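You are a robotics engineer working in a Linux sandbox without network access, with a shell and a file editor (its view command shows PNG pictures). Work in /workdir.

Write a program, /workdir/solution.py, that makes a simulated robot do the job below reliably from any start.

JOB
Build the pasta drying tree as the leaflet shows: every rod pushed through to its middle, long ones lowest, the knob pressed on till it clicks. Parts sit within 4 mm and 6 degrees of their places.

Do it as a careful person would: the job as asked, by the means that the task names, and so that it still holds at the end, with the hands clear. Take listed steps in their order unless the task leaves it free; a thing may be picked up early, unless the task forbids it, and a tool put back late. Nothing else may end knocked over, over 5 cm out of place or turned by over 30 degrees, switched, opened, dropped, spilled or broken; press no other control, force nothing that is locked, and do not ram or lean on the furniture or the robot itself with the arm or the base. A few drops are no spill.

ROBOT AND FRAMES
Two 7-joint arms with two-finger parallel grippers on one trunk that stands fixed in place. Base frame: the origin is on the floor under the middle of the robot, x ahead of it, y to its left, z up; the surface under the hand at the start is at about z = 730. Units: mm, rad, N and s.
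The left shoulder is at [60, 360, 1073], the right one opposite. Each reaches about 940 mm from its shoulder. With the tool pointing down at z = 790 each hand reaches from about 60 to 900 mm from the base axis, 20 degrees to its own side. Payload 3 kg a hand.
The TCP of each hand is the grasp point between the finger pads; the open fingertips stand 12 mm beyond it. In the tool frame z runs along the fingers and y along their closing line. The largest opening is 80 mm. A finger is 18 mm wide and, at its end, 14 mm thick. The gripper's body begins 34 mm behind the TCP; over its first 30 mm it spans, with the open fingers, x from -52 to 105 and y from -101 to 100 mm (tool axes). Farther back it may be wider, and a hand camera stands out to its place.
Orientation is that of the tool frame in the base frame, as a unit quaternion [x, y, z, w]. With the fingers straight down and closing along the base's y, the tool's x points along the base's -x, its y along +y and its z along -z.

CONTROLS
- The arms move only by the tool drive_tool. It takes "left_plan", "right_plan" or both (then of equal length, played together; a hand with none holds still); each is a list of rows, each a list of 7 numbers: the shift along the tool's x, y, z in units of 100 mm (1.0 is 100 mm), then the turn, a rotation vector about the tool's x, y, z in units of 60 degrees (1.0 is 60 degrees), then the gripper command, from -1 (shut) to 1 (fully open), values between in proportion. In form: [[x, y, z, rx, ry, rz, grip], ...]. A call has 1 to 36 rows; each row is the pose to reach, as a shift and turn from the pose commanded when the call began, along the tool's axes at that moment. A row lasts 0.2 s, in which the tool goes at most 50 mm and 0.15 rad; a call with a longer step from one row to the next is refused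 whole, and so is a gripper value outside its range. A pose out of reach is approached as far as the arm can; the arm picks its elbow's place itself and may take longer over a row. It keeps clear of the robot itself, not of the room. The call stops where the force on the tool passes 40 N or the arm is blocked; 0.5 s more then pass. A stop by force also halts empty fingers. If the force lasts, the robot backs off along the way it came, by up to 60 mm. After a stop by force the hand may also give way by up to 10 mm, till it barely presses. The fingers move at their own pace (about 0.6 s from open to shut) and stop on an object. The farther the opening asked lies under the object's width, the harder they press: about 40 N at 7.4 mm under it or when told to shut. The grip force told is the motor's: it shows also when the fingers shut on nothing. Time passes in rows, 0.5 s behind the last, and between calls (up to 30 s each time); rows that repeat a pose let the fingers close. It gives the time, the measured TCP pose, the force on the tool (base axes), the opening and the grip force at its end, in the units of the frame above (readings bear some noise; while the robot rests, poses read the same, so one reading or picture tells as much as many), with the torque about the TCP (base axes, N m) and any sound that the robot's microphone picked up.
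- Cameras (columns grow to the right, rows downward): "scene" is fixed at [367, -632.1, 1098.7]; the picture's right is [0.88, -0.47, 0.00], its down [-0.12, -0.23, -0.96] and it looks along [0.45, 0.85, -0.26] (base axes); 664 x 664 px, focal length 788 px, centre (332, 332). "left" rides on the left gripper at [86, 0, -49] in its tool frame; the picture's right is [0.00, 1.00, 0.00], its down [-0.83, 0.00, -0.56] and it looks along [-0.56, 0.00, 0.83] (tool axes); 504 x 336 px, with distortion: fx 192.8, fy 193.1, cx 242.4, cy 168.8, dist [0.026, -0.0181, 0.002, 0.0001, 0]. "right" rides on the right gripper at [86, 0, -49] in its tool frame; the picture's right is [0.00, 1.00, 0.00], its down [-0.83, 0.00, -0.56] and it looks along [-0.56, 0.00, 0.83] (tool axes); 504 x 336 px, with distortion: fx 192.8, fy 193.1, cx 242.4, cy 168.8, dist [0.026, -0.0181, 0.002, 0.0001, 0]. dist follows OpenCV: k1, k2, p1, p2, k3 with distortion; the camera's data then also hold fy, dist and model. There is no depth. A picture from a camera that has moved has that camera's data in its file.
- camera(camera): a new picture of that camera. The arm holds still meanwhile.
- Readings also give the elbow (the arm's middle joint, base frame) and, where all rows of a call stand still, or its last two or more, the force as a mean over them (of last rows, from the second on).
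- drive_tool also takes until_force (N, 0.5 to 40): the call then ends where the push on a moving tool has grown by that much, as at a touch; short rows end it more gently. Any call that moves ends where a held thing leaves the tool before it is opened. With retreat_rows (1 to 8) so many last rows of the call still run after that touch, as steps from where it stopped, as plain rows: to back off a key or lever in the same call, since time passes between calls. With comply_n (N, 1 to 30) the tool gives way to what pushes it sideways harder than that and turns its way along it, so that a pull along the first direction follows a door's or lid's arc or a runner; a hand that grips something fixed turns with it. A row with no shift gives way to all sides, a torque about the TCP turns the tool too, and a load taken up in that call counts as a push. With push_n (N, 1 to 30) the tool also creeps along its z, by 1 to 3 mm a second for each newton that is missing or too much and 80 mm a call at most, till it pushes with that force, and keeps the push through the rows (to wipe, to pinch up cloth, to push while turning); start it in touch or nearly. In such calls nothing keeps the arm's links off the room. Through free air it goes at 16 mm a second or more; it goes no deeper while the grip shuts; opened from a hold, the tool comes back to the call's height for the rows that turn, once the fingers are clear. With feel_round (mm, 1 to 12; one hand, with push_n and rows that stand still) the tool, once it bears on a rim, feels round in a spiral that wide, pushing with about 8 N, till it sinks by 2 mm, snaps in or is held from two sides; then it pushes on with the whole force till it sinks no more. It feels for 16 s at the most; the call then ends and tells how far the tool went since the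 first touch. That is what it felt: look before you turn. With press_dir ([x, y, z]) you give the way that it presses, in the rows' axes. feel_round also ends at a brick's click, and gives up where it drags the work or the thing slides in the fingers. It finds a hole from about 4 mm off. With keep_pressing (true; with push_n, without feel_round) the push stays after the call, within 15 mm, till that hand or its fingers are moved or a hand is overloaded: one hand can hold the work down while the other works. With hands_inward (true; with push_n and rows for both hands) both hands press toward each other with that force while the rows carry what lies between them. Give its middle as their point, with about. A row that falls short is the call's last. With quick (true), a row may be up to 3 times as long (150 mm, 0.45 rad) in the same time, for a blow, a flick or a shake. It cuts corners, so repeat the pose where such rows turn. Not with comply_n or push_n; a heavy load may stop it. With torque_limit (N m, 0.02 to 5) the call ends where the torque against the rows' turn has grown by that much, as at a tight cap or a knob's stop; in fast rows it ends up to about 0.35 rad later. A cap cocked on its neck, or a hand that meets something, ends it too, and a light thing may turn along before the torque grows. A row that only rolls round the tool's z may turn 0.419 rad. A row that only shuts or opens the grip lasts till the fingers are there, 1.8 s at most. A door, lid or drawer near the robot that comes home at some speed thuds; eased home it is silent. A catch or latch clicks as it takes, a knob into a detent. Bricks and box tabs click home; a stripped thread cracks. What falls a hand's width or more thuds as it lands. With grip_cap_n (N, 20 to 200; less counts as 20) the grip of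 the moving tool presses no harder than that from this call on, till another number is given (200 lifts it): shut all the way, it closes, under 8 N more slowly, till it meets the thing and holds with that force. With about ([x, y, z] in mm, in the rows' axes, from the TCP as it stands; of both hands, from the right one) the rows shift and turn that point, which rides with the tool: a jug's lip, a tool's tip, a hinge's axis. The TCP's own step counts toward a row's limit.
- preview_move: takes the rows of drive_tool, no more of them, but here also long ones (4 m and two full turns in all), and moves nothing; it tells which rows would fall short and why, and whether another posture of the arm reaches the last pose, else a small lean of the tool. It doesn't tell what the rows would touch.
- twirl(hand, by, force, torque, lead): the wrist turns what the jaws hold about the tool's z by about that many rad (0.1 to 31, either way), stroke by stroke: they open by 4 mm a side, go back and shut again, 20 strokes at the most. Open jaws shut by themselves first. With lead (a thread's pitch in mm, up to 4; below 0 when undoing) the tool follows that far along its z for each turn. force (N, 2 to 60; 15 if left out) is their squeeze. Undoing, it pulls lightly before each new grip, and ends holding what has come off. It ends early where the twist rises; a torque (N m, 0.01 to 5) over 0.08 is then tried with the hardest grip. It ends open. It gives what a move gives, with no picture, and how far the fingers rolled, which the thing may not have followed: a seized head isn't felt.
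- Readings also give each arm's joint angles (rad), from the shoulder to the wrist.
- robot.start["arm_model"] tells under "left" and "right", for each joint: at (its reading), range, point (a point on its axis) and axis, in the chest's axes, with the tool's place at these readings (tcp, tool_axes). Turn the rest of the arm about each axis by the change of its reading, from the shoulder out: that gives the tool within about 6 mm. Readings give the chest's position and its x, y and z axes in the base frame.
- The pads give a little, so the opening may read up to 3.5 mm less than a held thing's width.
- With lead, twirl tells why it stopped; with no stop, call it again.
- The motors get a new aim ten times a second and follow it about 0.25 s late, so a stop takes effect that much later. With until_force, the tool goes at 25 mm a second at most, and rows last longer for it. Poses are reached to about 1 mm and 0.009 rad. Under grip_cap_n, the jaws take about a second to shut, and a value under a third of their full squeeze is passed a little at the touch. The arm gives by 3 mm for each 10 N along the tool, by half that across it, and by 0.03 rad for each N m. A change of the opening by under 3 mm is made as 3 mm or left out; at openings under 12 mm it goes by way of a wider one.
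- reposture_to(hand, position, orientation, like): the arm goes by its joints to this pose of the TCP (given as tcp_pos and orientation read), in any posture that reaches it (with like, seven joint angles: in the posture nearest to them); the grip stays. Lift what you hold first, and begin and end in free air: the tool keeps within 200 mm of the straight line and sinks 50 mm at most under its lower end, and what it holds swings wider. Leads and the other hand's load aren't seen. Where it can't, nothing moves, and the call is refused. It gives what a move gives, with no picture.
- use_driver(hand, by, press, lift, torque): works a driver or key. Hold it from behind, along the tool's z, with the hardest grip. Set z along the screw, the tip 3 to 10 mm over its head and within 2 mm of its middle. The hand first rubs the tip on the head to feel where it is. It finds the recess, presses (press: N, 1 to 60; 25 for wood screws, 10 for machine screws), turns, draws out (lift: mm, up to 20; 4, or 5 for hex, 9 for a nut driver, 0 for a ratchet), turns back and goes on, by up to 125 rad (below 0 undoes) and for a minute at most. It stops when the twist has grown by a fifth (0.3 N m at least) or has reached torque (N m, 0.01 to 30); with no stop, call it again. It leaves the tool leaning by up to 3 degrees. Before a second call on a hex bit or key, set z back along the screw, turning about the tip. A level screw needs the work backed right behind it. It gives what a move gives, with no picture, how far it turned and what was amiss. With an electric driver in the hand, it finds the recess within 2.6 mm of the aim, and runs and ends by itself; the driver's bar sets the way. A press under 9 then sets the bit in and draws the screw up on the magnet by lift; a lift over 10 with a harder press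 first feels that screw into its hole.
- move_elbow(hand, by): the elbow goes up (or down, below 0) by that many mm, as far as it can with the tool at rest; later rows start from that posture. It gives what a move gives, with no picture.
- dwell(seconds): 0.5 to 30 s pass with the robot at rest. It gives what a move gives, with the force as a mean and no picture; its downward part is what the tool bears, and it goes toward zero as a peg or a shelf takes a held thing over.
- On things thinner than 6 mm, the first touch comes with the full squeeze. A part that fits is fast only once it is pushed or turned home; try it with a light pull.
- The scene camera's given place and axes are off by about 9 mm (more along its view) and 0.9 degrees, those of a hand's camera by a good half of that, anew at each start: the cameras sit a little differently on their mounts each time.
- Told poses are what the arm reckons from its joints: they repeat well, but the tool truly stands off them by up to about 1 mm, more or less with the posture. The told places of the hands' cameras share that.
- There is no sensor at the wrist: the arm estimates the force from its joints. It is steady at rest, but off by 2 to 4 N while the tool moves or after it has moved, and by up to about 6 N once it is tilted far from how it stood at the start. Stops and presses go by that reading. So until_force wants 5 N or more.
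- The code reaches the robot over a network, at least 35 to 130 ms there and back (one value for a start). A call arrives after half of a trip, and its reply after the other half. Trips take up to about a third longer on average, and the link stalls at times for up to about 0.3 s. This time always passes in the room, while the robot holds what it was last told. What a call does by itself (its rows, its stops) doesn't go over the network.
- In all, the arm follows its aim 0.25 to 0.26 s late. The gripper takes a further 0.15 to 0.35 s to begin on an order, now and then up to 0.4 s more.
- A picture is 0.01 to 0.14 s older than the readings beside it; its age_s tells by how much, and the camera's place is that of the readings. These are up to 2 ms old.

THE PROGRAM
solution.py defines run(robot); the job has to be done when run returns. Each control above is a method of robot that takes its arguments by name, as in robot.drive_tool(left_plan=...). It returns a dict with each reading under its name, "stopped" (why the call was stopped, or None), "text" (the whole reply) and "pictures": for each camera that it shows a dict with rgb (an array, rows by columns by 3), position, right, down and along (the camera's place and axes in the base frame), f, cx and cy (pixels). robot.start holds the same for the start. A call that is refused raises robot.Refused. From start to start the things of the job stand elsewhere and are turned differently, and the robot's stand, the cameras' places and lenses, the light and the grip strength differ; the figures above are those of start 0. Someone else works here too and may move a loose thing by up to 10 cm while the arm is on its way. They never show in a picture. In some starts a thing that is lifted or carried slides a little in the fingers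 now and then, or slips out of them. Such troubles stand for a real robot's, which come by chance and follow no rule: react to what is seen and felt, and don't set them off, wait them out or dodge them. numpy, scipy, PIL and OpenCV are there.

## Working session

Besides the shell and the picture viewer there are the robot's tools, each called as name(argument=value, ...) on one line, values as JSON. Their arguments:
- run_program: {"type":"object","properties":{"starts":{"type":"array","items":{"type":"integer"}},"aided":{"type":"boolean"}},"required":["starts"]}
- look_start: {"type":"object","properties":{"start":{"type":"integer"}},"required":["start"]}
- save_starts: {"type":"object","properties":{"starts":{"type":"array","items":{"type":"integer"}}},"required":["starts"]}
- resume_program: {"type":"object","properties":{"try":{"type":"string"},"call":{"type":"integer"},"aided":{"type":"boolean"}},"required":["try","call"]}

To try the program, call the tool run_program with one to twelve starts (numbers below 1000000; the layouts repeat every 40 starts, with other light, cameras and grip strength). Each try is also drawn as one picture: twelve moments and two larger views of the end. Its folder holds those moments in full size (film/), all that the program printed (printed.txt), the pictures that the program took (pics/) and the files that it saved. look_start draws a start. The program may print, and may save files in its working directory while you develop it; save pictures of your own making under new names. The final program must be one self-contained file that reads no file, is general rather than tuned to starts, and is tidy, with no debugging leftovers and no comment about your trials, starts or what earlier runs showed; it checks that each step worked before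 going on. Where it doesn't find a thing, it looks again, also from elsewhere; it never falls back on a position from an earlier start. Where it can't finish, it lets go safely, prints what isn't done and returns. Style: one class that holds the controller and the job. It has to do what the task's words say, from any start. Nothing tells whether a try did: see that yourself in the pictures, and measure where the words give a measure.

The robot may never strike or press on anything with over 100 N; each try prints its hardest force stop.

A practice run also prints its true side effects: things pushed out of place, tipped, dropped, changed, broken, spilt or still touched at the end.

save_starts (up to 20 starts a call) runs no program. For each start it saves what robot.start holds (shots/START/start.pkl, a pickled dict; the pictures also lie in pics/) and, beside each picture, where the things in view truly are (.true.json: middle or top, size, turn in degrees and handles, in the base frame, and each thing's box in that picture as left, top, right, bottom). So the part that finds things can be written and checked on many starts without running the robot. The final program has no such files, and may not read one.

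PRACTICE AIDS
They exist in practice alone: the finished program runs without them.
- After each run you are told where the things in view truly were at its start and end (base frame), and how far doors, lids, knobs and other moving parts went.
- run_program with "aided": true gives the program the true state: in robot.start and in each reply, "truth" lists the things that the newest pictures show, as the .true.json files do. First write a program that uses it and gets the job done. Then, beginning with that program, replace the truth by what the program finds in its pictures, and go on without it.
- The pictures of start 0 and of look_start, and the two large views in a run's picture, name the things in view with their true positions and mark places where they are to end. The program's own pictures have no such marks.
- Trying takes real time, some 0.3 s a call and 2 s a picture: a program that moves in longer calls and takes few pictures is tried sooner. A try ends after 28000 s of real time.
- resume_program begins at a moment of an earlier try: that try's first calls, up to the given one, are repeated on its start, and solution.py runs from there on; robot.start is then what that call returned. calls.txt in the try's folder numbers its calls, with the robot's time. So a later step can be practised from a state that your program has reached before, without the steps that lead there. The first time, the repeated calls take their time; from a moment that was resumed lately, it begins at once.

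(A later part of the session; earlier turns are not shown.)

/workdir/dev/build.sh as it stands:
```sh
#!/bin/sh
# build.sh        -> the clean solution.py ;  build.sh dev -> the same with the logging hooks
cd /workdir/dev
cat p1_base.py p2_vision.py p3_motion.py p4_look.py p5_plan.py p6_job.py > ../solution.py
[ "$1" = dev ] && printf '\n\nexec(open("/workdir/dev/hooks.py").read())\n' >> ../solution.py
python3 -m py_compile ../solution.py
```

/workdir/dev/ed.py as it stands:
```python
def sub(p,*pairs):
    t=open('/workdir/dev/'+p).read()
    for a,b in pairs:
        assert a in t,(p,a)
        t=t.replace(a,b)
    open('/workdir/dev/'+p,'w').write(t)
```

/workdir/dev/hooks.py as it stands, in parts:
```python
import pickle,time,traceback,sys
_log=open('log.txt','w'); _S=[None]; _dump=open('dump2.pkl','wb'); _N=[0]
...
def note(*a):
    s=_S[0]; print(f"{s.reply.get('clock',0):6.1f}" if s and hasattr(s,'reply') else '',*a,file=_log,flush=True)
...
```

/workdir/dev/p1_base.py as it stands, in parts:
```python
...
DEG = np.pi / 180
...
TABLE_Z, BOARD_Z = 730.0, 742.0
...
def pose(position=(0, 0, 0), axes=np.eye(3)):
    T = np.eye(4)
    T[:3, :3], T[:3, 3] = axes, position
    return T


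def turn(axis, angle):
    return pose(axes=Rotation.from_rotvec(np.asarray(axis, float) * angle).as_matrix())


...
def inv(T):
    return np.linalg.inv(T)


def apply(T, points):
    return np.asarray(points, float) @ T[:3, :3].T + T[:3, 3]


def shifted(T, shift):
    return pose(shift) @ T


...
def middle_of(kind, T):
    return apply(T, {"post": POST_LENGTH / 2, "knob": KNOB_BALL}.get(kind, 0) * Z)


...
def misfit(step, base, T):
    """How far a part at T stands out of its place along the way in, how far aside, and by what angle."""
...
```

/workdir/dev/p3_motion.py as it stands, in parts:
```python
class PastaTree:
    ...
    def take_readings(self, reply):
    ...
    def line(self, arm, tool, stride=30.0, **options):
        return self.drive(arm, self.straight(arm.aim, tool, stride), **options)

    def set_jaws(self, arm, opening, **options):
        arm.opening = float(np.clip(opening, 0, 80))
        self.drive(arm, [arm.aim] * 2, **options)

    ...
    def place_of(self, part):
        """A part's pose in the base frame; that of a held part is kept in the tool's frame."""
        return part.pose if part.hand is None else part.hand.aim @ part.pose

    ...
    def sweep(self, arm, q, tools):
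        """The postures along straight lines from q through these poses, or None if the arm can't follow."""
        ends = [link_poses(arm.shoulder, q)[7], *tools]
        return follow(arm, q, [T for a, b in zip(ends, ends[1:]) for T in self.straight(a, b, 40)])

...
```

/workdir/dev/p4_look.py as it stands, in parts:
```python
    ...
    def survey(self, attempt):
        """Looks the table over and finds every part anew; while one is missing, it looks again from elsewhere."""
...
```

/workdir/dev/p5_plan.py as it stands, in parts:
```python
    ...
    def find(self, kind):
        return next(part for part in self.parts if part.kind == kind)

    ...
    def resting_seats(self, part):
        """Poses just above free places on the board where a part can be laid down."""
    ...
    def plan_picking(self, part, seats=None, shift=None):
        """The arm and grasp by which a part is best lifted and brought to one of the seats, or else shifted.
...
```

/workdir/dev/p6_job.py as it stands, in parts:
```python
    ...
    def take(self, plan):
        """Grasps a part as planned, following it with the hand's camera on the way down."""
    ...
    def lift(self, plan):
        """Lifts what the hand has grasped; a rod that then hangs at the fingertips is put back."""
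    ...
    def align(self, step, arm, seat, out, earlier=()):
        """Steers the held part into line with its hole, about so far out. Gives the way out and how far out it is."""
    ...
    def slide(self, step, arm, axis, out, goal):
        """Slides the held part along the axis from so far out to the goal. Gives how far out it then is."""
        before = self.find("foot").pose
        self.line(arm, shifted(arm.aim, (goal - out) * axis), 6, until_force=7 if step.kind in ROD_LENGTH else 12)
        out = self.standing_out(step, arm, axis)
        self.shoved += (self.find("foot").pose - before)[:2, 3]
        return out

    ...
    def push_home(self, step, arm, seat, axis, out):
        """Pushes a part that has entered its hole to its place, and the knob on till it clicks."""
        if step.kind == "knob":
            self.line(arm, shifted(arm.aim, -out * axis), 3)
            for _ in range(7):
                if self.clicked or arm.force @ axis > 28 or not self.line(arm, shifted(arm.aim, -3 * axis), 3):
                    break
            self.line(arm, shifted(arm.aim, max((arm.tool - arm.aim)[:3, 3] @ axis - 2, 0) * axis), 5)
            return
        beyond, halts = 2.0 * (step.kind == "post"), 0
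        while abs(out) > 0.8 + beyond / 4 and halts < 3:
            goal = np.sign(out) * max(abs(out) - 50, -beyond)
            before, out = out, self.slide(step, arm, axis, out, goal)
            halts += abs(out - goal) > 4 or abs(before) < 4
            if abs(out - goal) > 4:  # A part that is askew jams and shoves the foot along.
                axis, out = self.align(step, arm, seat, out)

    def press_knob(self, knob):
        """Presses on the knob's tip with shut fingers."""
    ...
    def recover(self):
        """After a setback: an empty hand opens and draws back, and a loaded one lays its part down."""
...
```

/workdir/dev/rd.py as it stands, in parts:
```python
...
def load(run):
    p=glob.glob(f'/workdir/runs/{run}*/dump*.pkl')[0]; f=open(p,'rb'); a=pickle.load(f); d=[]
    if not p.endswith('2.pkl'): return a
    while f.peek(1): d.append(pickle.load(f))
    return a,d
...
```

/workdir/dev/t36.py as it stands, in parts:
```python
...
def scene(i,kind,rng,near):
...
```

```bash
cd /workdir; grep -n "DO the knob" -A12 runs/041_start260/log.txt | cut -c1-200 | head -24; grep -n "FAULT" -A12 runs/041_start260/log.txt | grep -v took | cut -c1-200 | head -30
```

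```text
144: 465.7 DO the knob onto the post
145- 465.7 plan knob left at27 tilt10 cam+1 lean-1 op49 c2.8 1s at [635.8 247.1 761.3]
146- 474.3  refit#90 knob  s=0.43 n=123 moved [0.5 0.3 1. ] [0.9 0.  0. ]
147- 477.0  refit#91 knob  s=0.42 n=106 moved [0.1 0.1 0.1] [-0.3  0.1 -0. ]
148- 481.2  took w 29.6 err [-0.   1.   0.3]
149- 484.7  route 0s [[636, 222, 815], [664, 71, 862], [680, 23, 998], [708, -22, 1035], [727, -29, 1023]]
150- 486.8 SETBACK the left arm stopped on its way: stopped (left hand): the held thing left the tool; the commanded pose is now the measured one ['do2', 'do', 'enter', 'approach', 'travel', 'through2
151- 489.2  drive right True None ['heard: thud, thud'] F [-1.5 -0.2 -0.1] left 0.4 w 45.9 []
152- 529.3  refit#98 knob  s=0.02 n=192 moved [ 0.3 -0.6 -0. ] [-2.9  0.4 -0. ]
153- 609.6 SURVEY 50s [('foot', 727, -29, 772), ('leaflet', 979, -37, 730), ('post', 726, -29, 872), ('green', 727, -30, 852), ('green', 726, -29, 874), ('yellow', 726, -29, 918), ('yellow', 726, -30,
154: 609.6 DO the knob onto the post
155- 609.6 SETBACK the knob part is not to be seen ['do2', 'do', 'fetch']
156- 755.3 SURVEY 48s [('foot', 727, -29, 772), ('leaflet', 979, -37, 730), ('post', 727, -29, 872), ('green', 726, -30, 852), ('green', 726, -30, 874), ('yellow', 727, -30, 918), ('yellow', 726, -30,
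157: 755.3 DO the knob onto the post
158- 755.3 SETBACK the knob part is not to be seen ['do2', 'do', 'fetch']
159- 893.6 SURVEY 45s [('foot', 727, -29, 772), ('leaflet', 979, -37, 730), ('post', 726, -29, 872), ('green', 726, -30, 852), ('green', 726, -29, 874), ('yellow', 726, -29, 918), ('yellow', 726, -30,
160: 893.6 DO the knob onto the post
161- 893.6 SETBACK the knob part is not to be seen ['do2', 'do', 'fetch']
162-1036.6 SURVEY 45s [('foot', 727, -29, 772), ('leaflet', 979, -37, 730), ('post', 727, -29, 872), ('green', 727, -30, 852), ('green', 726, -29, 874), ('yellow', 726, -29, 918), ('yellow', 726, -30,
163:1036.6 DO the knob onto the post
164-1036.6 SETBACK the knob part is not to be seen ['do2', 'do', 'fetch']
165-1179.0 SURVEY 45s [('foot', 727, -29, 772), ('leaflet', 979, -37, 730), ('post', 726, -29, 872), ('green', 726, -30, 852), ('green', 726, -29, 874), ('yellow', 726, -29, 918), ('yellow', 726, -30,
166:1179.0 DO the knob onto the post
167-1179.0 SETBACK the knob part is not to be seen ['do2', 'do', 'fetch']
64: 229.4 FAULT ('stop', 35)
65- 236.9  meas#43 out=34.4 tip [3.6 0.9] ang=2.88 s 0.54/108 0.50/75 0.36/9 0.48/127 0.62/128 0.50/82 base [726.2 -29.4 896.7] F 
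66- 236.9 DO a yellow rod into bore 3
67- 236.9 plan yellow right at83 tilt15 cam+1 lean1 op28 c0.0 0s at [ 720.2 -146.4  893.4]
68- 239.4  refit#44 yellow  s=0.53 n=193 moved [-0.6  0.1 -0. ] [-0.2  0.1 -0. ]
69- 242.0  refit#45 yellow  s=0.54 n=197 moved [0.  0.1 0.1] [ 0.1 -0.1 -0. ]
71- 247.0  watch 0s cam [559.7  -9.9 965.6] holder z [ 0.   0.3 -1. ]
72- 247.0  refit#46 yellow held s=0.57 n=148 moved [0.  0.6 0.7] [-0.2  0.2 -0. ]
73- 247.0  meas#46 out=34.5 tip [3.5 0.3] ang=2.75 s 0.58/74 0.52/64 0.40/10 0.47/128 0.55/35 0.52/94 base [726.1 -29.  896.7] F [-2.4  0.  -0.1]
74- 249.6  meas#47 out=34.5 tip [ 0.2 -0. ] ang=0.13 s 0.58/75 0.53/64 0.40/11 0.48/131 0.62/38 0.53/96 base [726.2 -28.9 896.7] F [-1.1 -1.4 -2.7]
75- 252.0  meas#48 out=0.6 tip [0.4 0.3] ang=0.14 s 0.62/75 0.52/56 0.50/30 0.49/128 0.61/40 0.50/84 base [726.1 -28.8 896.7] F [-2.9 -1.4  0.7]
76- 255.9  meas#49 out=0.7 tip [-0.8  0.8] ang=0.38 s 0.60/111 0.51/61 0.48/30 0.50/128 0.62/125 0.50/84 base [726.3 -29.  896.6] F 
--
89: 287.6 FAULT ('stop', -14)
90- 297.1  meas#56 out=-13.0 tip [-1.2 -1.4] ang=0.26 s 0.54/103 0.51/55 0.52/49 0.49/205 0.35/68 0.48/108 base [726.5 -28.6 918.6] F 
91- 297.1 DO a yellow rod into bore 4
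92- 297.1 plan yellow right at83 tilt15 cam+1 lean-0 op28 c0.0 0s at [656.8 -25.9 920.8]
93- 299.9  refit#57 yellow  s=0.56 n=206 moved [-0.1  0.2  0.1] [-0.1  0.2 -0. ]
94- 302.5  refit#58 yellow  s=0.55 n=213 moved [-0.1 -0.1  0.1] [ 0.1 -0.1 -0. ]
96- 308.5  watch 0s cam [709.2 133.7 987.2] holder z [ 0.3 -0.  -1. ]
97- 308.5  refit#59 yellow held s=0.48 n=139 moved [0.9 0.3 0.7] [-0.3  0.1 -0. ]
98- 308.5  meas#59 out=-12.6 tip [-0.4 -1.8] ang=0.68 s 0.39/63 0.57/53 0.30/23 0.52/57 0.55/52 0.46/86 base [726.7 -28.7 918.6] F [-1.2  0.  -0.6]
99- 310.8  meas#60 out=-13.1 tip [-0.6 -0.7] ang=0.19 s 0.40/63 0.56/53 0.28/25 0.53/57 0.52/49 0.47/86 base [726.9 -28.7 918.6] F [-1.7 -0.2  0.2]
100- 312.5  meas#61 out=0.1 tip [-0.6 -0.4] ang=0.13 s 0.41/71 0.54/57 0.38/32 0.52/57 0.53/49 0.47/97 base [726.8 -28.5 918.6] F [-0.5 -1.2 -1.6]
101- 316.1  meas#62 out=-0.4 tip [-0.9 -1.1] ang=0.31 s 0.53/115 0.50/61 0.51/83 0.56/63 0.51/154 0.48/162 base [726.7 -28.8 918.6] F 
```

```bash
cd /workdir; grep -n -A7 "411.8  route" runs/036_start221/log.txt | cut -c1-330; cat runs/034_start213/printed.txt; grep -n "48[0-9]\.[0-9] s\|47[0-9]\.[0-9] s" runs/041_start260/calls.txt | cut -c1-220 | tail -22; head -3 runs/041_start260/calls.txt | cut -c1-200; grep -c "DO the knob" runs/0[2-4]*/log.txt | grep -v ":0" | wc -l;  grep -l "left the tool" runs/0[23]*/log.txt | wc -l
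```

```text
121: 411.8  route 0s [[624, 201, 815], [607, 225, 898], [675, 119, 1082], [713, 92, 1052], [740, 79, 1022]]
122- 422.1 SETBACK there is no clear way for the right arm ['do', 'enter', 'watch', 'take_viewpoint', 'travel']
123- 431.3 LAY DOWN
124- 431.3  route 0s [[740, 78, 1022], [735, 92, 1030], [659, 171, 977], [654, 241, 838], [670, 401, 824]]
125- 442.6  drive left False stopped in row 7 (left hand): the force on the tool changed by as much as was asked; the c [] F [ 0.1 -2.4  0.1] left 3.0 w 29.2 []
126- 480.1  refit#83 knob  s=0.38 n=105 moved [-2.2 -0.8 -2.4] [-5.   6.4 -0.3]
127- 480.1 SURVEY 11s [('foot', 740, 78, 772), ('leaflet', 965, 27, 730), ('post', 740, 78, 872), ('green', 740, 78, 852), ('green', 740, 77, 874), ('yellow', 739, 78, 918), ('yellow', 739, 78, 896), ('red', 740, 78, 962), ('red', 740, 78, 941), ('knob', 652, 403, 757)] [1.4, 0.1, 0.2, 0.5, 0.9, -0.2, 0.3, inf]
128- 480.1 DO the knob onto the post
Setback: the left arm stopped on its way: stopped (left hand): the held thing left the tool; the commanded pose is now the measured one; looking again.
Setback: no hand can get at the knob part; looking again.
Setback: no hand can get at the knob part; looking again.
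Setback: no hand can get at the knob part; looking again.
Setback: no hand can get at the knob part; looking again.
Setback: no hand can get at the knob part; looking again.
Setback: no hand can get at the knob part; looking again.
Setback: no hand can get at the knob part; looking again.
Not done: the knob onto the post
439:439 474.4 s camera
440:440 477.0 s drive_tool
441:441 477.1 s camera
442:442 477.1 s camera
443:443 477.2 s camera
444:444 479.8 s drive_tool
445:445 481.2 s drive_tool
446:446 482.7 s drive_tool
447:447 484.7 s reposture_to
448:448 486.8 s reposture_to
449:449 487.8 s drive_tool
450:450 489.2 s drive_tool
900:900 1473.5 s drive_tool
901:901 1474.4 s drive_tool
902:902 1476.4 s drive_tool
903:903 1477.3 s drive_tool
904:904 1478.3 s drive_tool
905:905 1480.1 s drive_tool
906:906 1482.0 s reposture_to
907:907 1484.5 s reposture_to
908:908 1486.2 s reposture_to
909:909 1489.1 s reposture_to
1 4.0 s reposture_to
2 4.0 s camera
3 7.5 s reposture_to
62
7
```

View /workdir/runs/041_start260/film.png

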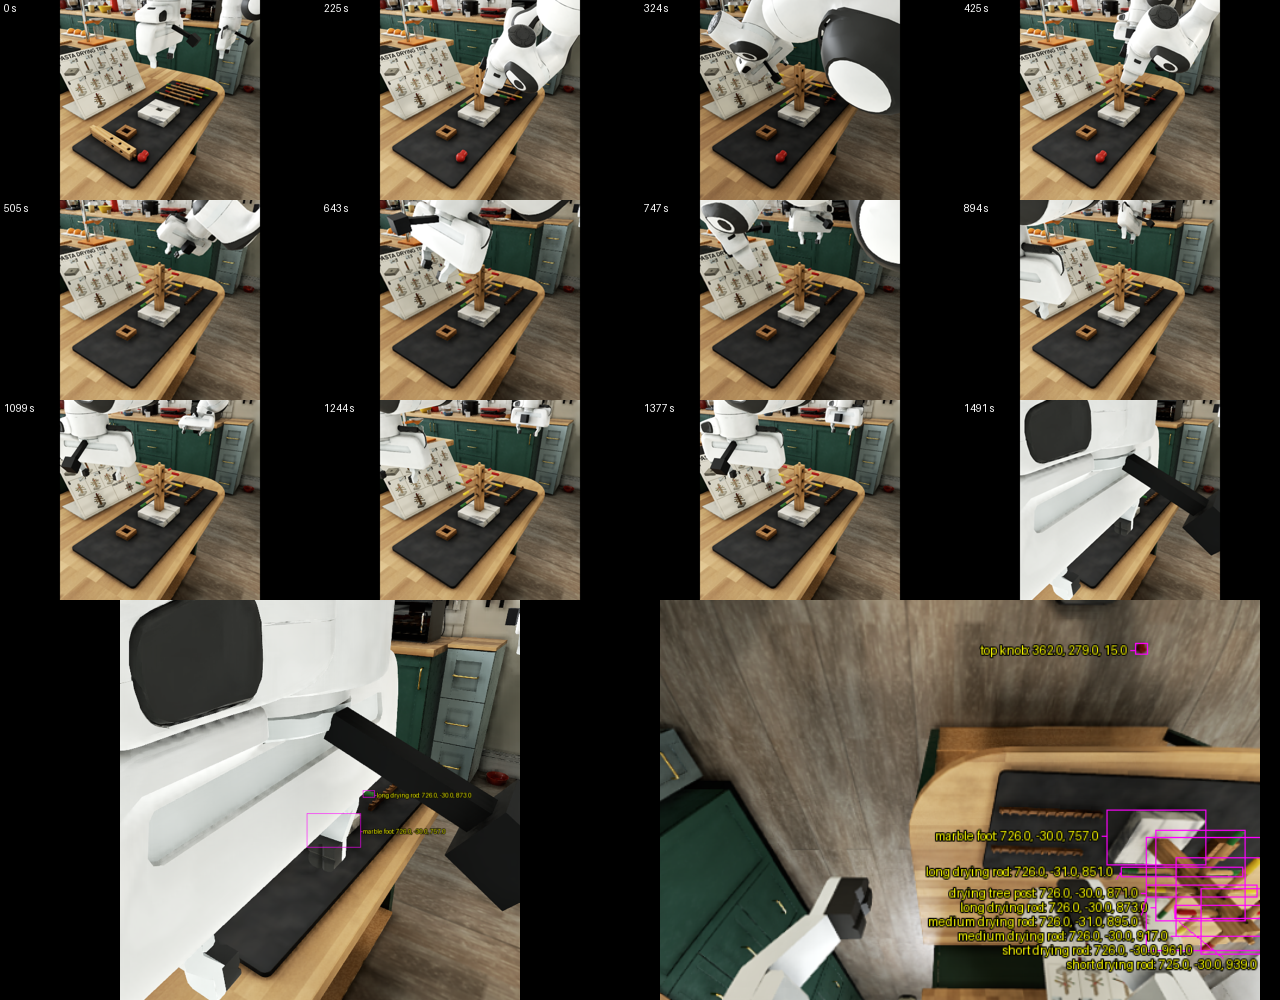

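```bash
cd /workdir; for r in 040_start266 040_start262; do grep -n -B1 -A6 "FAULT" runs/$r/log.txt | sed 's/SURVEY.*(.knob/SURVEY (knob/' | cut -c1-200; done; sed -n 1,60p dev/t36.py
```

```text
119- 383.3  route 0s [[724, 299, 815], [688, 215, 837], [692, 172, 931], [742, 206, 985], [756, 81, 1022]]
120: 388.0 FAULT ('drop', 0.6) [709.8 173.3 943.1]
121- 389.3  drive left True None ['heard: thud'] F [ 1.4 -0.6 -1. ] left 0.6 w 43.0 []
122- 390.7 SETBACK dropped ['do2', 'do', 'enter', 'approach', 'travel', 'through2']
123- 391.7  drive right True None ['heard: thud'] F [0.8 0.2 0.6] left 0.2 w 28.0 []
124- 430.9  refit#82 knob  s=0.02 n=195 moved [0.1 0.3 1.7] [-1.2 -0.2  0. ]
125- 518.0 SURVEY 61s [('foot', 756, 81, 772), ('leaflet', 980, 153, 730), ('post', 756, 81, 872), ('green', 756, 81, 852), ('green', 756, 81, 875), ('yellow', 756, 81, 896), ('yellow', 756, 81, 919),
126- 518.0 DO the knob onto the post
119- 382.5  route 0s [[619, 131, 815], [668, 192, 903], [716, 201, 993], [734, 86, 1022]]
120: 389.1 FAULT ('drop', 1) [ 733.9   86.  1022. ]
121- 392.3 SETBACK dropped ['do2', 'do', 'enter', 'approach', 'travel', 'through2']
122- 439.6  refit#82 knob  s=0.06 n=200 moved [ 1.1 -1.6 -4.7] [-1.  -3.4  0. ]
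123- 439.6 SURVEY (knob', 734, 86, 1005)] [0.8, 0.9, -0.1, 1.3, -0.5, 0.6, 0.1, 1.5]
124- 439.6 DO the knob onto the post
125- 459.4  drive left True None ['heard: snap'] F [-2.8  1.4 34. ] left 22.7 w 0.0 []
126- 461.0 pressed True
"""t36.py kind count seed [near]: graspability of a part dropped at random with the tree (partly) built"""
from rd import *
from t8 import world
def scene(i,kind,rng,near):
    w=world(i); s=PastaTree(w.robot); board,foot,leaf=(next(p for p in w.parts if p.kind==k) for k in('board','foot','leaflet'))
    n=7 if kind=='knob' else 0 if kind=='post' else {'green':2,'yellow':4,'red':6}[kind]
    s.parts=[board,foot,leaf]+[new_part(st.kind,foot.pose@st.place) for st in STEPS[:n]]; s.near_edge=board.pose[0,3]-150
    blocks=[b for p in s.parts for b in part_blocks(p.kind,p.pose)]
    while True:
        xy=rng.uniform((-225,-400),(170,400)) if not near else rng.uniform((-150,-200),(150,200))
        on=(abs(xy)<BOARD_HALF).all(); a=rng.uniform(0,2*np.pi); h={'knob':15.6,'post':16.1}.get(kind,5.05)
        T=board.pose@frame((*xy,h-12*(not on)),(np.cos(a),np.sin(a),-0.085*(kind=='knob')),Z)@pose(-middle_of(kind,np.eye(4)))
        sh=moved_balls(T,part_balls(kind))
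        if clearance(sh,blocks[1:])>0 and clearance(sh,blocks[:1])>-2.5: break
    p=new_part(kind,T); s.parts.append(p)
    return s,p,STEPS[n],xy,a
if __name__=='__main__':
  kind=sys.argv[1]; bad=0
  for k in range(int(sys.argv[2])):
    rng=np.random.default_rng(1000*int(sys.argv[3])+k); i=int(rng.integers(40)); s,p,st,xy,a=scene(i,kind,rng,len(sys.argv)>4)
    t=time.time(); plan,c=s.plan_picking(p,s.seats_for(st,p)); how='direct'
    if plan is None: plan,c=s.plan_picking(p,s.resting_seats(p)); how='move'
    bad+=plan is None
    print(k,'lay',i,'foot',s.find('foot').pose[:2,3].round(),'at',xy.round(),round(a/DEG),how if plan else 'NONE',f'c{c:.1f} {time.time()-t:.0f}s',flush=True)
  print('bad',bad)
```

```bash
cd /workdir/dev; cat > e4.py <<'E'
from ed import sub
sub('p6_job.py',
('''        beyond, halts = 2.0 * (step.kind == "post"), 0
        while abs(out) > 0.8 + beyond / 4 and halts < 3:
            goal = np.sign(out) * max(abs(out) - 50, -beyond)
            before, out = out, self.slide(step, arm, axis, out, goal)
            halts += abs(out - goal) > 4 or abs(before) < 4
            if abs(out - goal) > 4:  # A part that is askew jams and shoves the foot along.
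                axis, out = self.align(step, arm, seat, out)
''','''        beyond, halts = 2.0 * (step.kind == "post"), 0
        while abs(out) > 0.8 + beyond / 4 and halts < 3:
            goal = np.sign(out) * max(abs(out) - 36, -beyond)
            before, out = out, self.slide(step, arm, axis, out, goal)
            halts += abs(out - goal) > 4 or abs(before) < 4
            askew = misfit(step, self.find(step.base).pose, self.place_of(arm.held))[2] > 2 * DEG
            if abs(out - goal) > 4 or askew and abs(out) > 4:  # A part that is askew jams and shoves the foot along.
                axis, out = self.align(step, arm, seat, out)
'''))
E
PYTHONPATH=. python3 e4.py; cat > extra.py <<'E'
import os
def _exp(s):
    n=int(os.getcwd().split('start')[1]); rng=np.random.default_rng(n)
    for k,(h,v) in enumerate([(150,0),(280,0),(70,60),(280,0),(70,200),(280,100)]):
        try:
            s.survey(0); knob=next((p for p in s.parts if p.kind=='knob'),None)
            note('KNOB AT',None if knob is None else middle_of('knob',knob.pose))
            if knob is None: return
            plan,_=s.plan_picking(knob,s.resting_seats(knob)); s.take(plan); s.lift(plan); arm=plan.arm
            B=s.find('board').pose; c=middle_of('knob',s.place_of(knob))
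            s.line(arm,shifted(arm.aim,(0,0,BOARD_Z+110-c[2])),20); c=middle_of('knob',s.place_of(knob))
            t=apply(B,(-60,(130 if v else 200)+(0 if v else rng.uniform(-60,60)),max(h,90)))
            P=pose(t); goal=P@turn(arm.aim[:3,1],rng.uniform(-.5,.5))@inv(P)@shifted(arm.aim,t-c)
            if s.sweep(arm,arm.q,[goal]) is None: goal=shifted(arm.aim,t-c)
            s.line(arm,goal,25); c=middle_of('knob',s.place_of(knob)); note('DROP h v',h,v,c)
            if v:
                step=v*.2*B[:3,1]; rows=[[*((k+1)*step@arm.aim[:3,:3]/100).tolist(),0,0,0,-1 if k<0 else 0.2] for k in range(5)]
                s.take_readings(s.robot.drive_tool(**{arm.side+'_plan':rows})); arm.aim=arm.tool; arm.opening=48
            else: s.set_jaws(arm,48)
            knob.pose=arm.tool@knob.pose; knob.hand=arm.held=None
            tr=[]
            for _ in range(5):
                r=s.robot.camera(camera='scene'); q=[x for x in r['truth'] if 'knob' in str(x.get('name',x))]
                tr.append(np.round(q[0].get('middle')).astype(int).tolist() if q else None); s.robot.dwell(seconds=1)
            note('TRACK',tr)
        except Setback as e: note('X',e); s.recover()
_exp(s); s.run=lambda:None
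E
./build.sh dev; python3 -c "
import json,glob;print(json.load(open(glob.glob('/workdir/shots/0/**/*scene.true.json',recursive=True)[0])))" | cut -c1-500
```

```text
{'time_s': 0.0, 'things': [{'name': 'marble foot', 'centre': [757.0, 196.0, 757.0], 'size': [140.0, 140.0, 30.0], 'yaw': -87.0, 'tilt': 0, 'foot_top_z': [742.0, 772.0], 'box': [220, 362, 374, 439]}, {'name': 'drying tree post', 'centre': [933.0, 276.0, 746.0], 'size': [32.0, 32.0, 246.0], 'yaw': 157.0, 'tilt': 90, 'foot_top_z': [730.0, 762.0], 'box': [332, 337, 440, 400]}, {'name': 'long drying rod', 'centre': [772.0, -78.0, 759.0], 'size': [260.0, 10.0, 10.0], 'yaw': 3.0, 'tilt': 0, 'foot_top_z
```

```bash
cd /workdir/dev; sed -i "s/get('middle')/get('centre')/" extra.py; ./build.sh dev
```

```text
(no output)
```

run_program(starts=[41,46,47,48,49], aided=true)

```text
start 41: the program crashed; ended at 0 s after 0 calls; force stops 0; side effects: none; picture: runs/042_start41/film.png
truly, at the start (base frame, mm): marble foot middle [751.0, 194.0, 757.0], turned -88.0 degrees; drying tree post middle [778.0, 489.0, 758.0], turned -139.0 degrees; long drying rod middle [760.0, -80.0, 759.0], turned 2.0 degrees; long drying rod middle [756.0, 40.0, 759.0], turned 2.0 degrees; medium drying rod middle [763.0, -160.0, 759.0], turned 2.0 degrees; medium drying rod middle [759.0, -40.0, 759.0], turned 2.0 degrees; short drying rod middle [758.0, 0.0, 759.0], turned 2.0 degrees; short drying rod middle [761.0, -120.0, 759.0], turned 2.0 degrees; top knob middle [673.0, 510.0, 757.0], turned -43.0 degrees; black work board middle [752.0, 184.0, 746.0], turned -88.0 degrees
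truly, at the end (base frame, mm): marble foot middle [751.0, 194.0, 757.0], turned -88.0 degrees; drying tree post middle [778.0, 489.0, 758.0], turned -139.0 degrees; long drying rod middle [760.0, -80.0, 759.0], turned 2.0 degrees; long drying rod middle [756.0, 40.0, 759.0], turned 2.0 degrees; medium drying rod middle [763.0, -160.0, 759.0], turned 2.0 degrees; medium drying rod middle [759.0, -40.0, 759.0], turned 2.0 degrees; short drying rod middle [758.0, 0.0, 759.0], turned 2.0 degrees; short drying rod middle [761.0, -120.0, 759.0], turned 2.0 degrees; top knob middle [673.0, 510.0, 757.0], turned -43.0 degrees; black work board middle [752.0, 184.0, 746.0], turned -88.0 degrees
Traceback (most recent call last):
  File "<string>", line 51, in run
  File "<string>", line 27, in <module>
  File "<string>", line 3, in _exp
NameError: name 'os' is not defined. Did you mean: 's'? Or did you forget to import 'os'?

start 46: the program crashed; ended at 0 s after 0 calls; force stops 0; side effects: none; picture: runs/042_start46/film.png
truly, at the start (base frame, mm): marble foot middle [760.0, 140.0, 757.0], turned -87.0 degrees; drying tree post middle [791.0, 429.0, 758.0], turned 102.0 degrees; long drying rod middle [772.0, -135.0, 759.0], turned 3.0 degrees; long drying rod middle [767.0, -15.0, 759.0], turned 3.0 degrees; medium drying rod middle [776.0, -215.0, 759.0], turned 3.0 degrees; medium drying rod middle [770.0, -95.0, 759.0], turned 3.0 degrees; short drying rod middle [769.0, -55.0, 759.0], turned 3.0 degrees; short drying rod middle [774.0, -175.0, 759.0], turned 3.0 degrees; top knob middle [679.0, 441.0, 757.0], turned -91.0 degrees; black work board middle [760.0, 130.0, 746.0], turned -87.0 degrees
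truly, at the end (base frame, mm): marble foot middle [760.0, 140.0, 757.0], turned -87.0 degrees; drying tree post middle [791.0, 429.0, 758.0], turned 102.0 degrees; long drying rod middle [772.0, -135.0, 759.0], turned 3.0 degrees; long drying rod middle [767.0, -15.0, 759.0], turned 3.0 degrees; medium drying rod middle [776.0, -215.0, 759.0], turned 3.0 degrees; medium drying rod middle [770.0, -95.0, 759.0], turned 3.0 degrees; short drying rod middle [769.0, -55.0, 759.0], turned 3.0 degrees; short drying rod middle [774.0, -175.0, 759.0], turned 3.0 degrees; top knob middle [679.0, 441.0, 757.0], turned -91.0 degrees; black work board middle [760.0, 130.0, 746.0], turned -87.0 degrees
Traceback (most recent call last):
  File "<string>", line 51, in run
  File "<string>", line 27, in <module>
  File "<string>", line 3, in _exp
NameError: name 'os' is not defined. Did you mean: 's'? Or did you forget to import 'os'?

start 47: the program crashed; ended at 0 s after 0 calls; force stops 0; side effects: none; picture: runs/042_start47/film.png
truly, at the start (base frame, mm): marble foot middle [708.0, 108.0, 757.0], turned -89.0 degrees; drying tree post middle [772.0, 244.0, 758.0], turned 102.0 degrees; long drying rod middle [714.0, -167.0, 759.0], turned 1.0 degrees; long drying rod middle [711.0, -47.0, 759.0], turned 1.0 degrees; medium drying rod middle [716.0, -247.0, 759.0], turned 1.0 degrees; medium drying rod middle [713.0, -127.0, 759.0], turned 1.0 degrees; short drying rod middle [712.0, -87.0, 759.0], turned 1.0 degrees; short drying rod middle [715.0, -207.0, 759.0], turned 1.0 degrees; top knob middle [596.0, 297.0, 757.0], turned 145.0 degrees; black work board middle [708.0, 98.0, 746.0], turned -89.0 degrees
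truly, at the end (base frame, mm): marble foot middle [708.0, 108.0, 757.0], turned -89.0 degrees; drying tree post middle [772.0, 244.0, 758.0], turned 102.0 degrees; long drying rod middle [714.0, -167.0, 759.0], turned 1.0 degrees; long drying rod middle [711.0, -47.0, 759.0], turned 1.0 degrees; medium drying rod middle [716.0, -247.0, 759.0], turned 1.0 degrees; medium drying rod middle [713.0, -127.0, 759.0], turned 1.0 degrees; short drying rod middle [712.0, -87.0, 759.0], turned 1.0 degrees; short drying rod middle [715.0, -207.0, 759.0], turned 1.0 degrees; top knob middle [596.0, 297.0, 757.0], turned 145.0 degrees; black work board middle [708.0, 98.0, 746.0], turned -89.0 degrees
Traceback (most recent call last):
  File "<string>", line 51, in run
  File "<string>", line 27, in <module>
  File "<string>", line 3, in _exp
NameError: name 'os' is not defined. Did you mean: 's'? Or did you forget to import 'os'?

start 48: the program crashed; ended at 0 s after 0 calls; force stops 0; side effects: none; picture: runs/042_start48/film.png
truly, at the start (base frame, mm): marble foot middle [720.0, 132.0, 757.0], turned -93.0 degrees; drying tree post middle [836.0, 174.0, 758.0], turned 171.0 degrees; long drying rod middle [706.0, -143.0, 759.0], turned -3.0 degrees; long drying rod middle [712.0, -23.0, 759.0], turned -3.0 degrees; medium drying rod middle [702.0, -223.0, 759.0], turned -3.0 degrees; medium drying rod middle [708.0, -103.0, 759.0], turned -3.0 degrees; short drying rod middle [710.0, -63.0, 759.0], turned -3.0 degrees; short drying rod middle [704.0, -183.0, 759.0], turned -3.0 degrees; top knob middle [662.0, 429.0, 757.0], turned -105.0 degrees; black work board middle [720.0, 122.0, 746.0], turned -93.0 degrees
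truly, at the end (base frame, mm): marble foot middle [720.0, 132.0, 757.0], turned -93.0 degrees; drying tree post middle [836.0, 174.0, 758.0], turned 171.0 degrees; long drying rod middle [706.0, -143.0, 759.0], turned -3.0 degrees; long drying rod middle [712.0, -23.0, 759.0], turned -3.0 degrees; medium drying rod middle [702.0, -223.0, 759.0], turned -3.0 degrees; medium drying rod middle [708.0, -103.0, 759.0], turned -3.0 degrees; short drying rod middle [710.0, -63.0, 759.0], turned -3.0 degrees; short drying rod middle [704.0, -183.0, 759.0], turned -3.0 degrees; top knob middle [662.0, 429.0, 757.0], turned -105.0 degrees; black work board middle [720.0, 122.0, 746.0], turned -93.0 degrees
Traceback (most recent call last):
  File "<string>", line 51, in run
  File "<string>", line 27, in <module>
  File "<string>", line 3, in _exp
NameError: name 'os' is not defined. Did you mean: 's'? Or did you forget to import 'os'?

start 49: the program crashed; ended at 0 s after 0 calls; force stops 0; side effects: none; picture: runs/042_start49/film.png
truly, at the start (base frame, mm): marble foot middle [726.0, 43.0, 757.0], turned -89.0 degrees; drying tree post middle [851.0, 229.0, 758.0], turned 164.0 degrees; long drying rod middle [729.0, -232.0, 759.0], turned 1.0 degrees; long drying rod middle [728.0, -112.0, 759.0], turned 1.0 degrees; medium drying rod middle [730.0, -312.0, 759.0], turned 1.0 degrees; medium drying rod middle [729.0, -192.0, 759.0], turned 1.0 degrees; short drying rod middle [728.0, -152.0, 759.0], turned 1.0 degrees; short drying rod middle [730.0, -272.0, 759.0], turned 1.0 degrees; top knob middle [632.0, 303.0, 757.0], turned -142.0 degrees; black work board middle [726.0, 33.0, 746.0], turned -89.0 degrees
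truly, at the end (base frame, mm): marble foot middle [726.0, 43.0, 757.0], turned -89.0 degrees; drying tree post middle [851.0, 229.0, 758.0], turned 164.0 degrees; long drying rod middle [729.0, -232.0, 759.0], turned 1.0 degrees; long drying rod middle [728.0, -112.0, 759.0], turned 1.0 degrees; medium drying rod middle [730.0, -312.0, 759.0], turned 1.0 degrees; medium drying rod middle [729.0, -192.0, 759.0], turned 1.0 degrees; short drying rod middle [728.0, -152.0, 759.0], turned 1.0 degrees; short drying rod middle [730.0, -272.0, 759.0], turned 1.0 degrees; top knob middle [632.0, 303.0, 757.0], turned -142.0 degrees; black work board middle [726.0, 33.0, 746.0], turned -89.0 degrees
Traceback (most recent call last):
  File "<string>", line 51, in run
  File "<string>", line 27, in <module>
  File "<string>", line 3, in _exp
NameError: name 'os' is not defined. Did you mean: 's'? Or did you forget to import 'os'?
```

```bash
cd /workdir; for f in runs/042_*/log.txt; do echo $f; grep -E "DROP|TRACK|KNOB AT| X " $f | cut -c1-170; done
```

```text
runs/042_start41/log.txt
runs/042_start46/log.txt
runs/042_start47/log.txt
runs/042_start48/log.txt
runs/042_start49/log.txt
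```

```bash
cd /workdir/dev; sed -i 's/^import pickle,time,traceback,sys/import pickle,time,traceback,sys,os/' hooks.py; head -1 hooks.py; ./build.sh dev
```

```text
import pickle,time,traceback,sys,os
```

run_program(starts=[41,46,47,49], aided=true)

```text
start 41: the program ran to its end; ended at 479 s after 283 calls; force stops 0; side effects: none; picture: runs/043_start41/film.png
truly, at the start (base frame, mm): marble foot middle [751.0, 194.0, 757.0], turned -88.0 degrees; drying tree post middle [778.0, 489.0, 758.0], turned -139.0 degrees; long drying rod middle [760.0, -80.0, 759.0], turned 2.0 degrees; long drying rod middle [756.0, 40.0, 759.0], turned 2.0 degrees; medium drying rod middle [763.0, -160.0, 759.0], turned 2.0 degrees; medium drying rod middle [759.0, -40.0, 759.0], turned 2.0 degrees; short drying rod middle [758.0, 0.0, 759.0], turned 2.0 degrees; short drying rod middle [761.0, -120.0, 759.0], turned 2.0 degrees; top knob middle [673.0, 510.0, 757.0], turned -43.0 degrees; black work board middle [752.0, 184.0, 746.0], turned -88.0 degrees
truly, at the end (base frame, mm): marble foot middle [751.0, 194.0, 757.0], turned -88.0 degrees; drying tree post middle [778.0, 489.0, 758.0], turned -139.0 degrees; long drying rod middle [760.0, -80.0, 759.0], turned 2.0 degrees; long drying rod middle [756.0, 40.0, 759.0], turned 2.0 degrees; medium drying rod middle [763.0, -160.0, 759.0], turned 2.0 degrees; medium drying rod middle [759.0, -40.0, 759.0], turned 2.0 degrees; short drying rod middle [758.0, 0.0, 759.0], turned 2.0 degrees; short drying rod middle [761.0, -120.0, 759.0], turned 2.0 degrees; top knob middle [686.0, 361.0, 757.0], turned -180.0 degrees; black work board middle [752.0, 184.0, 746.0], turned -88.0 degrees

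start 46: the program ran to its end; ended at 487 s after 286 calls; force stops 0; side effects: none; picture: runs/043_start46/film.png
truly, at the start (base frame, mm): marble foot middle [760.0, 140.0, 757.0], turned -87.0 degrees; drying tree post middle [791.0, 429.0, 758.0], turned 102.0 degrees; long drying rod middle [772.0, -135.0, 759.0], turned 3.0 degrees; long drying rod middle [767.0, -15.0, 759.0], turned 3.0 degrees; medium drying rod middle [776.0, -215.0, 759.0], turned 3.0 degrees; medium drying rod middle [770.0, -95.0, 759.0], turned 3.0 degrees; short drying rod middle [769.0, -55.0, 759.0], turned 3.0 degrees; short drying rod middle [774.0, -175.0, 759.0], turned 3.0 degrees; top knob middle [679.0, 441.0, 757.0], turned -91.0 degrees; black work board middle [760.0, 130.0, 746.0], turned -87.0 degrees
truly, at the end (base frame, mm): marble foot middle [760.0, 140.0, 757.0], turned -87.0 degrees; drying tree post middle [792.0, 433.0, 758.0], turned 99.0 degrees; long drying rod middle [772.0, -135.0, 759.0], turned 3.0 degrees; long drying rod middle [767.0, -15.0, 759.0], turned 3.0 degrees; medium drying rod middle [776.0, -215.0, 759.0], turned 3.0 degrees; medium drying rod middle [770.0, -95.0, 759.0], turned 3.0 degrees; short drying rod middle [769.0, -55.0, 759.0], turned 3.0 degrees; short drying rod middle [774.0, -175.0, 759.0], turned 3.0 degrees; top knob middle [699.0, 361.0, 757.0], turned -119.0 degrees; black work board middle [760.0, 130.0, 746.0], turned -87.0 degrees

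start 47: the program crashed; ended at 195 s after 113 calls; force stops 0; side effects: none; picture: runs/043_start47/film.png
truly, at the start (base frame, mm): marble foot middle [708.0, 108.0, 757.0], turned -89.0 degrees; drying tree post middle [772.0, 244.0, 758.0], turned 102.0 degrees; long drying rod middle [714.0, -167.0, 759.0], turned 1.0 degrees; long drying rod middle [711.0, -47.0, 759.0], turned 1.0 degrees; medium drying rod middle [716.0, -247.0, 759.0], turned 1.0 degrees; medium drying rod middle [713.0, -127.0, 759.0], turned 1.0 degrees; short drying rod middle [712.0, -87.0, 759.0], turned 1.0 degrees; short drying rod middle [715.0, -207.0, 759.0], turned 1.0 degrees; top knob middle [596.0, 297.0, 757.0], turned 145.0 degrees; black work board middle [708.0, 98.0, 746.0], turned -89.0 degrees
truly, at the end (base frame, mm): marble foot middle [708.0, 108.0, 757.0], turned -89.0 degrees; drying tree post middle [772.0, 244.0, 758.0], turned 102.0 degrees; long drying rod middle [714.0, -167.0, 759.0], turned 1.0 degrees; long drying rod middle [711.0, -47.0, 759.0], turned 1.0 degrees; medium drying rod middle [716.0, -247.0, 759.0], turned 1.0 degrees; medium drying rod middle [713.0, -127.0, 759.0], turned 1.0 degrees; short drying rod middle [712.0, -87.0, 759.0], turned 1.0 degrees; short drying rod middle [715.0, -207.0, 759.0], turned 1.0 degrees; top knob middle [689.0, 276.0, 757.0], turned 27.0 degrees
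Traceback (most recent call last):
  File "<string>", line 51, in run
  File "<string>", line 27, in <module>
  File "<string>", line 9, in _exp
  File "<string>", line 10, in g
  File "solution.py", line 1531, in take
    arm, part, grip = plan.arm, plan.part, plan.grasp.pose
                      ^^^^^^^^
AttributeError: 'NoneType' object has no attribute 'arm'

start 49: the program ran to its end; ended at 298 s after 148 calls; force stops 0; side effects: pt knob on the floor; picture: runs/043_start49/film.png
truly, at the start (base frame, mm): marble foot middle [726.0, 43.0, 757.0], turned -89.0 degrees; drying tree post middle [851.0, 229.0, 758.0], turned 164.0 degrees; long drying rod middle [729.0, -232.0, 759.0], turned 1.0 degrees; long drying rod middle [728.0, -112.0, 759.0], turned 1.0 degrees; medium drying rod middle [730.0, -312.0, 759.0], turned 1.0 degrees; medium drying rod middle [729.0, -192.0, 759.0], turned 1.0 degrees; short drying rod middle [728.0, -152.0, 759.0], turned 1.0 degrees; short drying rod middle [730.0, -272.0, 759.0], turned 1.0 degrees; top knob middle [632.0, 303.0, 757.0], turned -142.0 degrees; black work board middle [726.0, 33.0, 746.0], turned -89.0 degrees
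truly, at the end (base frame, mm): marble foot middle [726.0, 43.0, 757.0], turned -89.0 degrees; drying tree post middle [851.0, 229.0, 758.0], turned 164.0 degrees; long drying rod middle [729.0, -232.0, 759.0], turned 1.0 degrees; long drying rod middle [728.0, -112.0, 759.0], turned 1.0 degrees; medium drying rod middle [730.0, -312.0, 759.0], turned 1.0 degrees; medium drying rod middle [729.0, -192.0, 759.0], turned 1.0 degrees; short drying rod middle [728.0, -152.0, 759.0], turned 1.0 degrees; short drying rod middle [730.0, -272.0, 759.0], turned 1.0 degrees; top knob middle [309.0, -465.0, 15.0], turned 124.0 degrees; black work board middle [726.0, 33.0, 746.0], turned -89.0 degrees; drying tree leaflet middle [1039.0, 39.0, 863.0], turned -85.0 degrees
```

```bash
cd /workdir; for f in runs/043_*/log.txt; do echo $f; grep -E "DROP|TRACK|KNOB AT| X " $f | cut -c1-170; done
```

```text
runs/043_start41/log.txt
  30.8 KNOB AT [676.9 505.8 756.9]
  72.4 DROP h v 150 0 [684.4 435.9 892. ]
  73.8 TRACK [[663, 454, 757], [663, 454, 757], [663, 454, 757], [663, 454, 757], [663, 454, 757]]
 119.1 KNOB AT [666.7 450.6 758.3]
 146.3 DROP h v 280 0 [ 687.2  335.8 1022. ]
 147.6 TRACK [[637, 381, 762], [637, 381, 762], [637, 381, 762], [637, 381, 762], [637, 381, 762]]
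 194.0 KNOB AT [637.2 381.1 767.6]
 225.0 DROP h v 70 60 [687.9 310.5 832. ]
 226.6 TRACK [[684, 345, 762], [684, 345, 762], [684, 345, 762], [684, 345, 762], [684, 345, 762]]
 274.9 KNOB AT [684.  345.  767.9]
 310.2 DROP h v 280 0 [ 686.4  362.8 1022. ]
 311.6 TRACK [[686, 362, 762], [686, 362, 762], [686, 362, 762], [686, 362, 762], [686, 362, 762]]
 360.2 KNOB AT [686.1 361.6 767.9]
 390.0 DROP h v 70 200 [687.8 310.9 832. ]
 391.5 TRACK [[669, 462, 757], [669, 462, 757], [669, 462, 757], [669, 462, 757], [669, 462, 757]]
 436.5 KNOB AT [670.8 457.2 758.2]
 469.4 DROP h v 280 100 [ 688.1  310.4 1022. ]
 470.9 TRACK [[686, 361, 757], [686, 361, 757], [686, 361, 757], [686, 361, 757], [686, 361, 757]]
runs/043_start46/log.txt
  29.4 KNOB AT [678.8 435.9 757.1]
  74.0 DROP h v 150 0 [689.3 375.5 891.9]
  75.2 TRACK [[688, 280, 757], [688, 280, 757], [688, 280, 757], [688, 280, 757], [688, 280, 757]]
 122.6 KNOB AT [688.7 286.1 758.7]
 149.4 DROP h v 280 0 [ 693.   299.7 1022. ]
 150.8 TRACK [[721, 372, 757], [723, 373, 757], [723, 373, 757], [723, 373, 757], [723, 373, 757]]
 198.2 KNOB AT [724.4 368.2 758.7]
 226.6 DROP h v 70 60 [694.8 257.  832. ]
 228.2 TRACK [[687, 311, 757], [687, 311, 757], [687, 311, 757], [687, 311, 757], [687, 311, 757]]
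 275.7 KNOB AT [689.  307.2 758.6]
 309.4 DROP h v 280 0 [ 693.7  277.4 1022. ]
 310.8 TRACK [[702, 252, 757], [702, 252, 757], [702, 252, 757], [702, 252, 757], [702, 252, 757]]
 362.4 KNOB AT [705.1 256.7 758.7]
 389.6 DROP h v 70 200 [694.7 257.  832. ]
 391.2 TRACK [[735, 381, 757], [735, 381, 757], [735, 381, 757], [735, 381, 757], [735, 381, 757]]
 442.5 KNOB AT [739.3 378.6 757.6]
 477.1 DROP h v 280 100 [ 694.7  257.  1022. ]
 478.7 TRACK [[697, 358, 757], [699, 361, 757], [699, 361, 757], [699, 361, 757], [699, 361, 757]]
runs/043_start47/log.txt
  29.8 KNOB AT [590.6 299.7 757.7]
  73.0 DROP h v 150 0 [642.3 325.3 891.9]
  74.5 TRACK [[647, 322, 757], [647, 322, 757], [647, 322, 757], [647, 322, 757], [647, 322, 757]]
 120.5 KNOB AT [641.6 325.1 758.7]
 148.2 DROP h v 280 0 [ 642.8  291.9 1022. ]
 149.5 TRACK [[689, 276, 757], [689, 276, 757], [689, 276, 757], [689, 276, 757], [689, 276, 757]]
 194.4 KNOB AT [686.2 280.9 757. ]
runs/043_start49/log.txt
  30.8 KNOB AT [626.4 298.7 757.1]
  77.1 DROP h v 150 0 [663.1 215.4 891.9]
  78.5 TRACK [[670, 221, 757], [670, 221, 757], [670, 221, 757], [670, 221, 757], [670, 221, 757]]
 127.7 KNOB AT [665.  216.9 758.6]
 158.8 DROP h v 280 0 [ 662.7  218.5 1022. ]
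 160.3 TRACK [[567, 165, 754], [298, -442, 16], [309, -465, 15], [309, -465, 15], [309, -465, 15]]
 297.9 KNOB AT None
```

```bash
cd /workdir/dev; : > extra.py; ./build.sh dev
```

```text
(no output)
```

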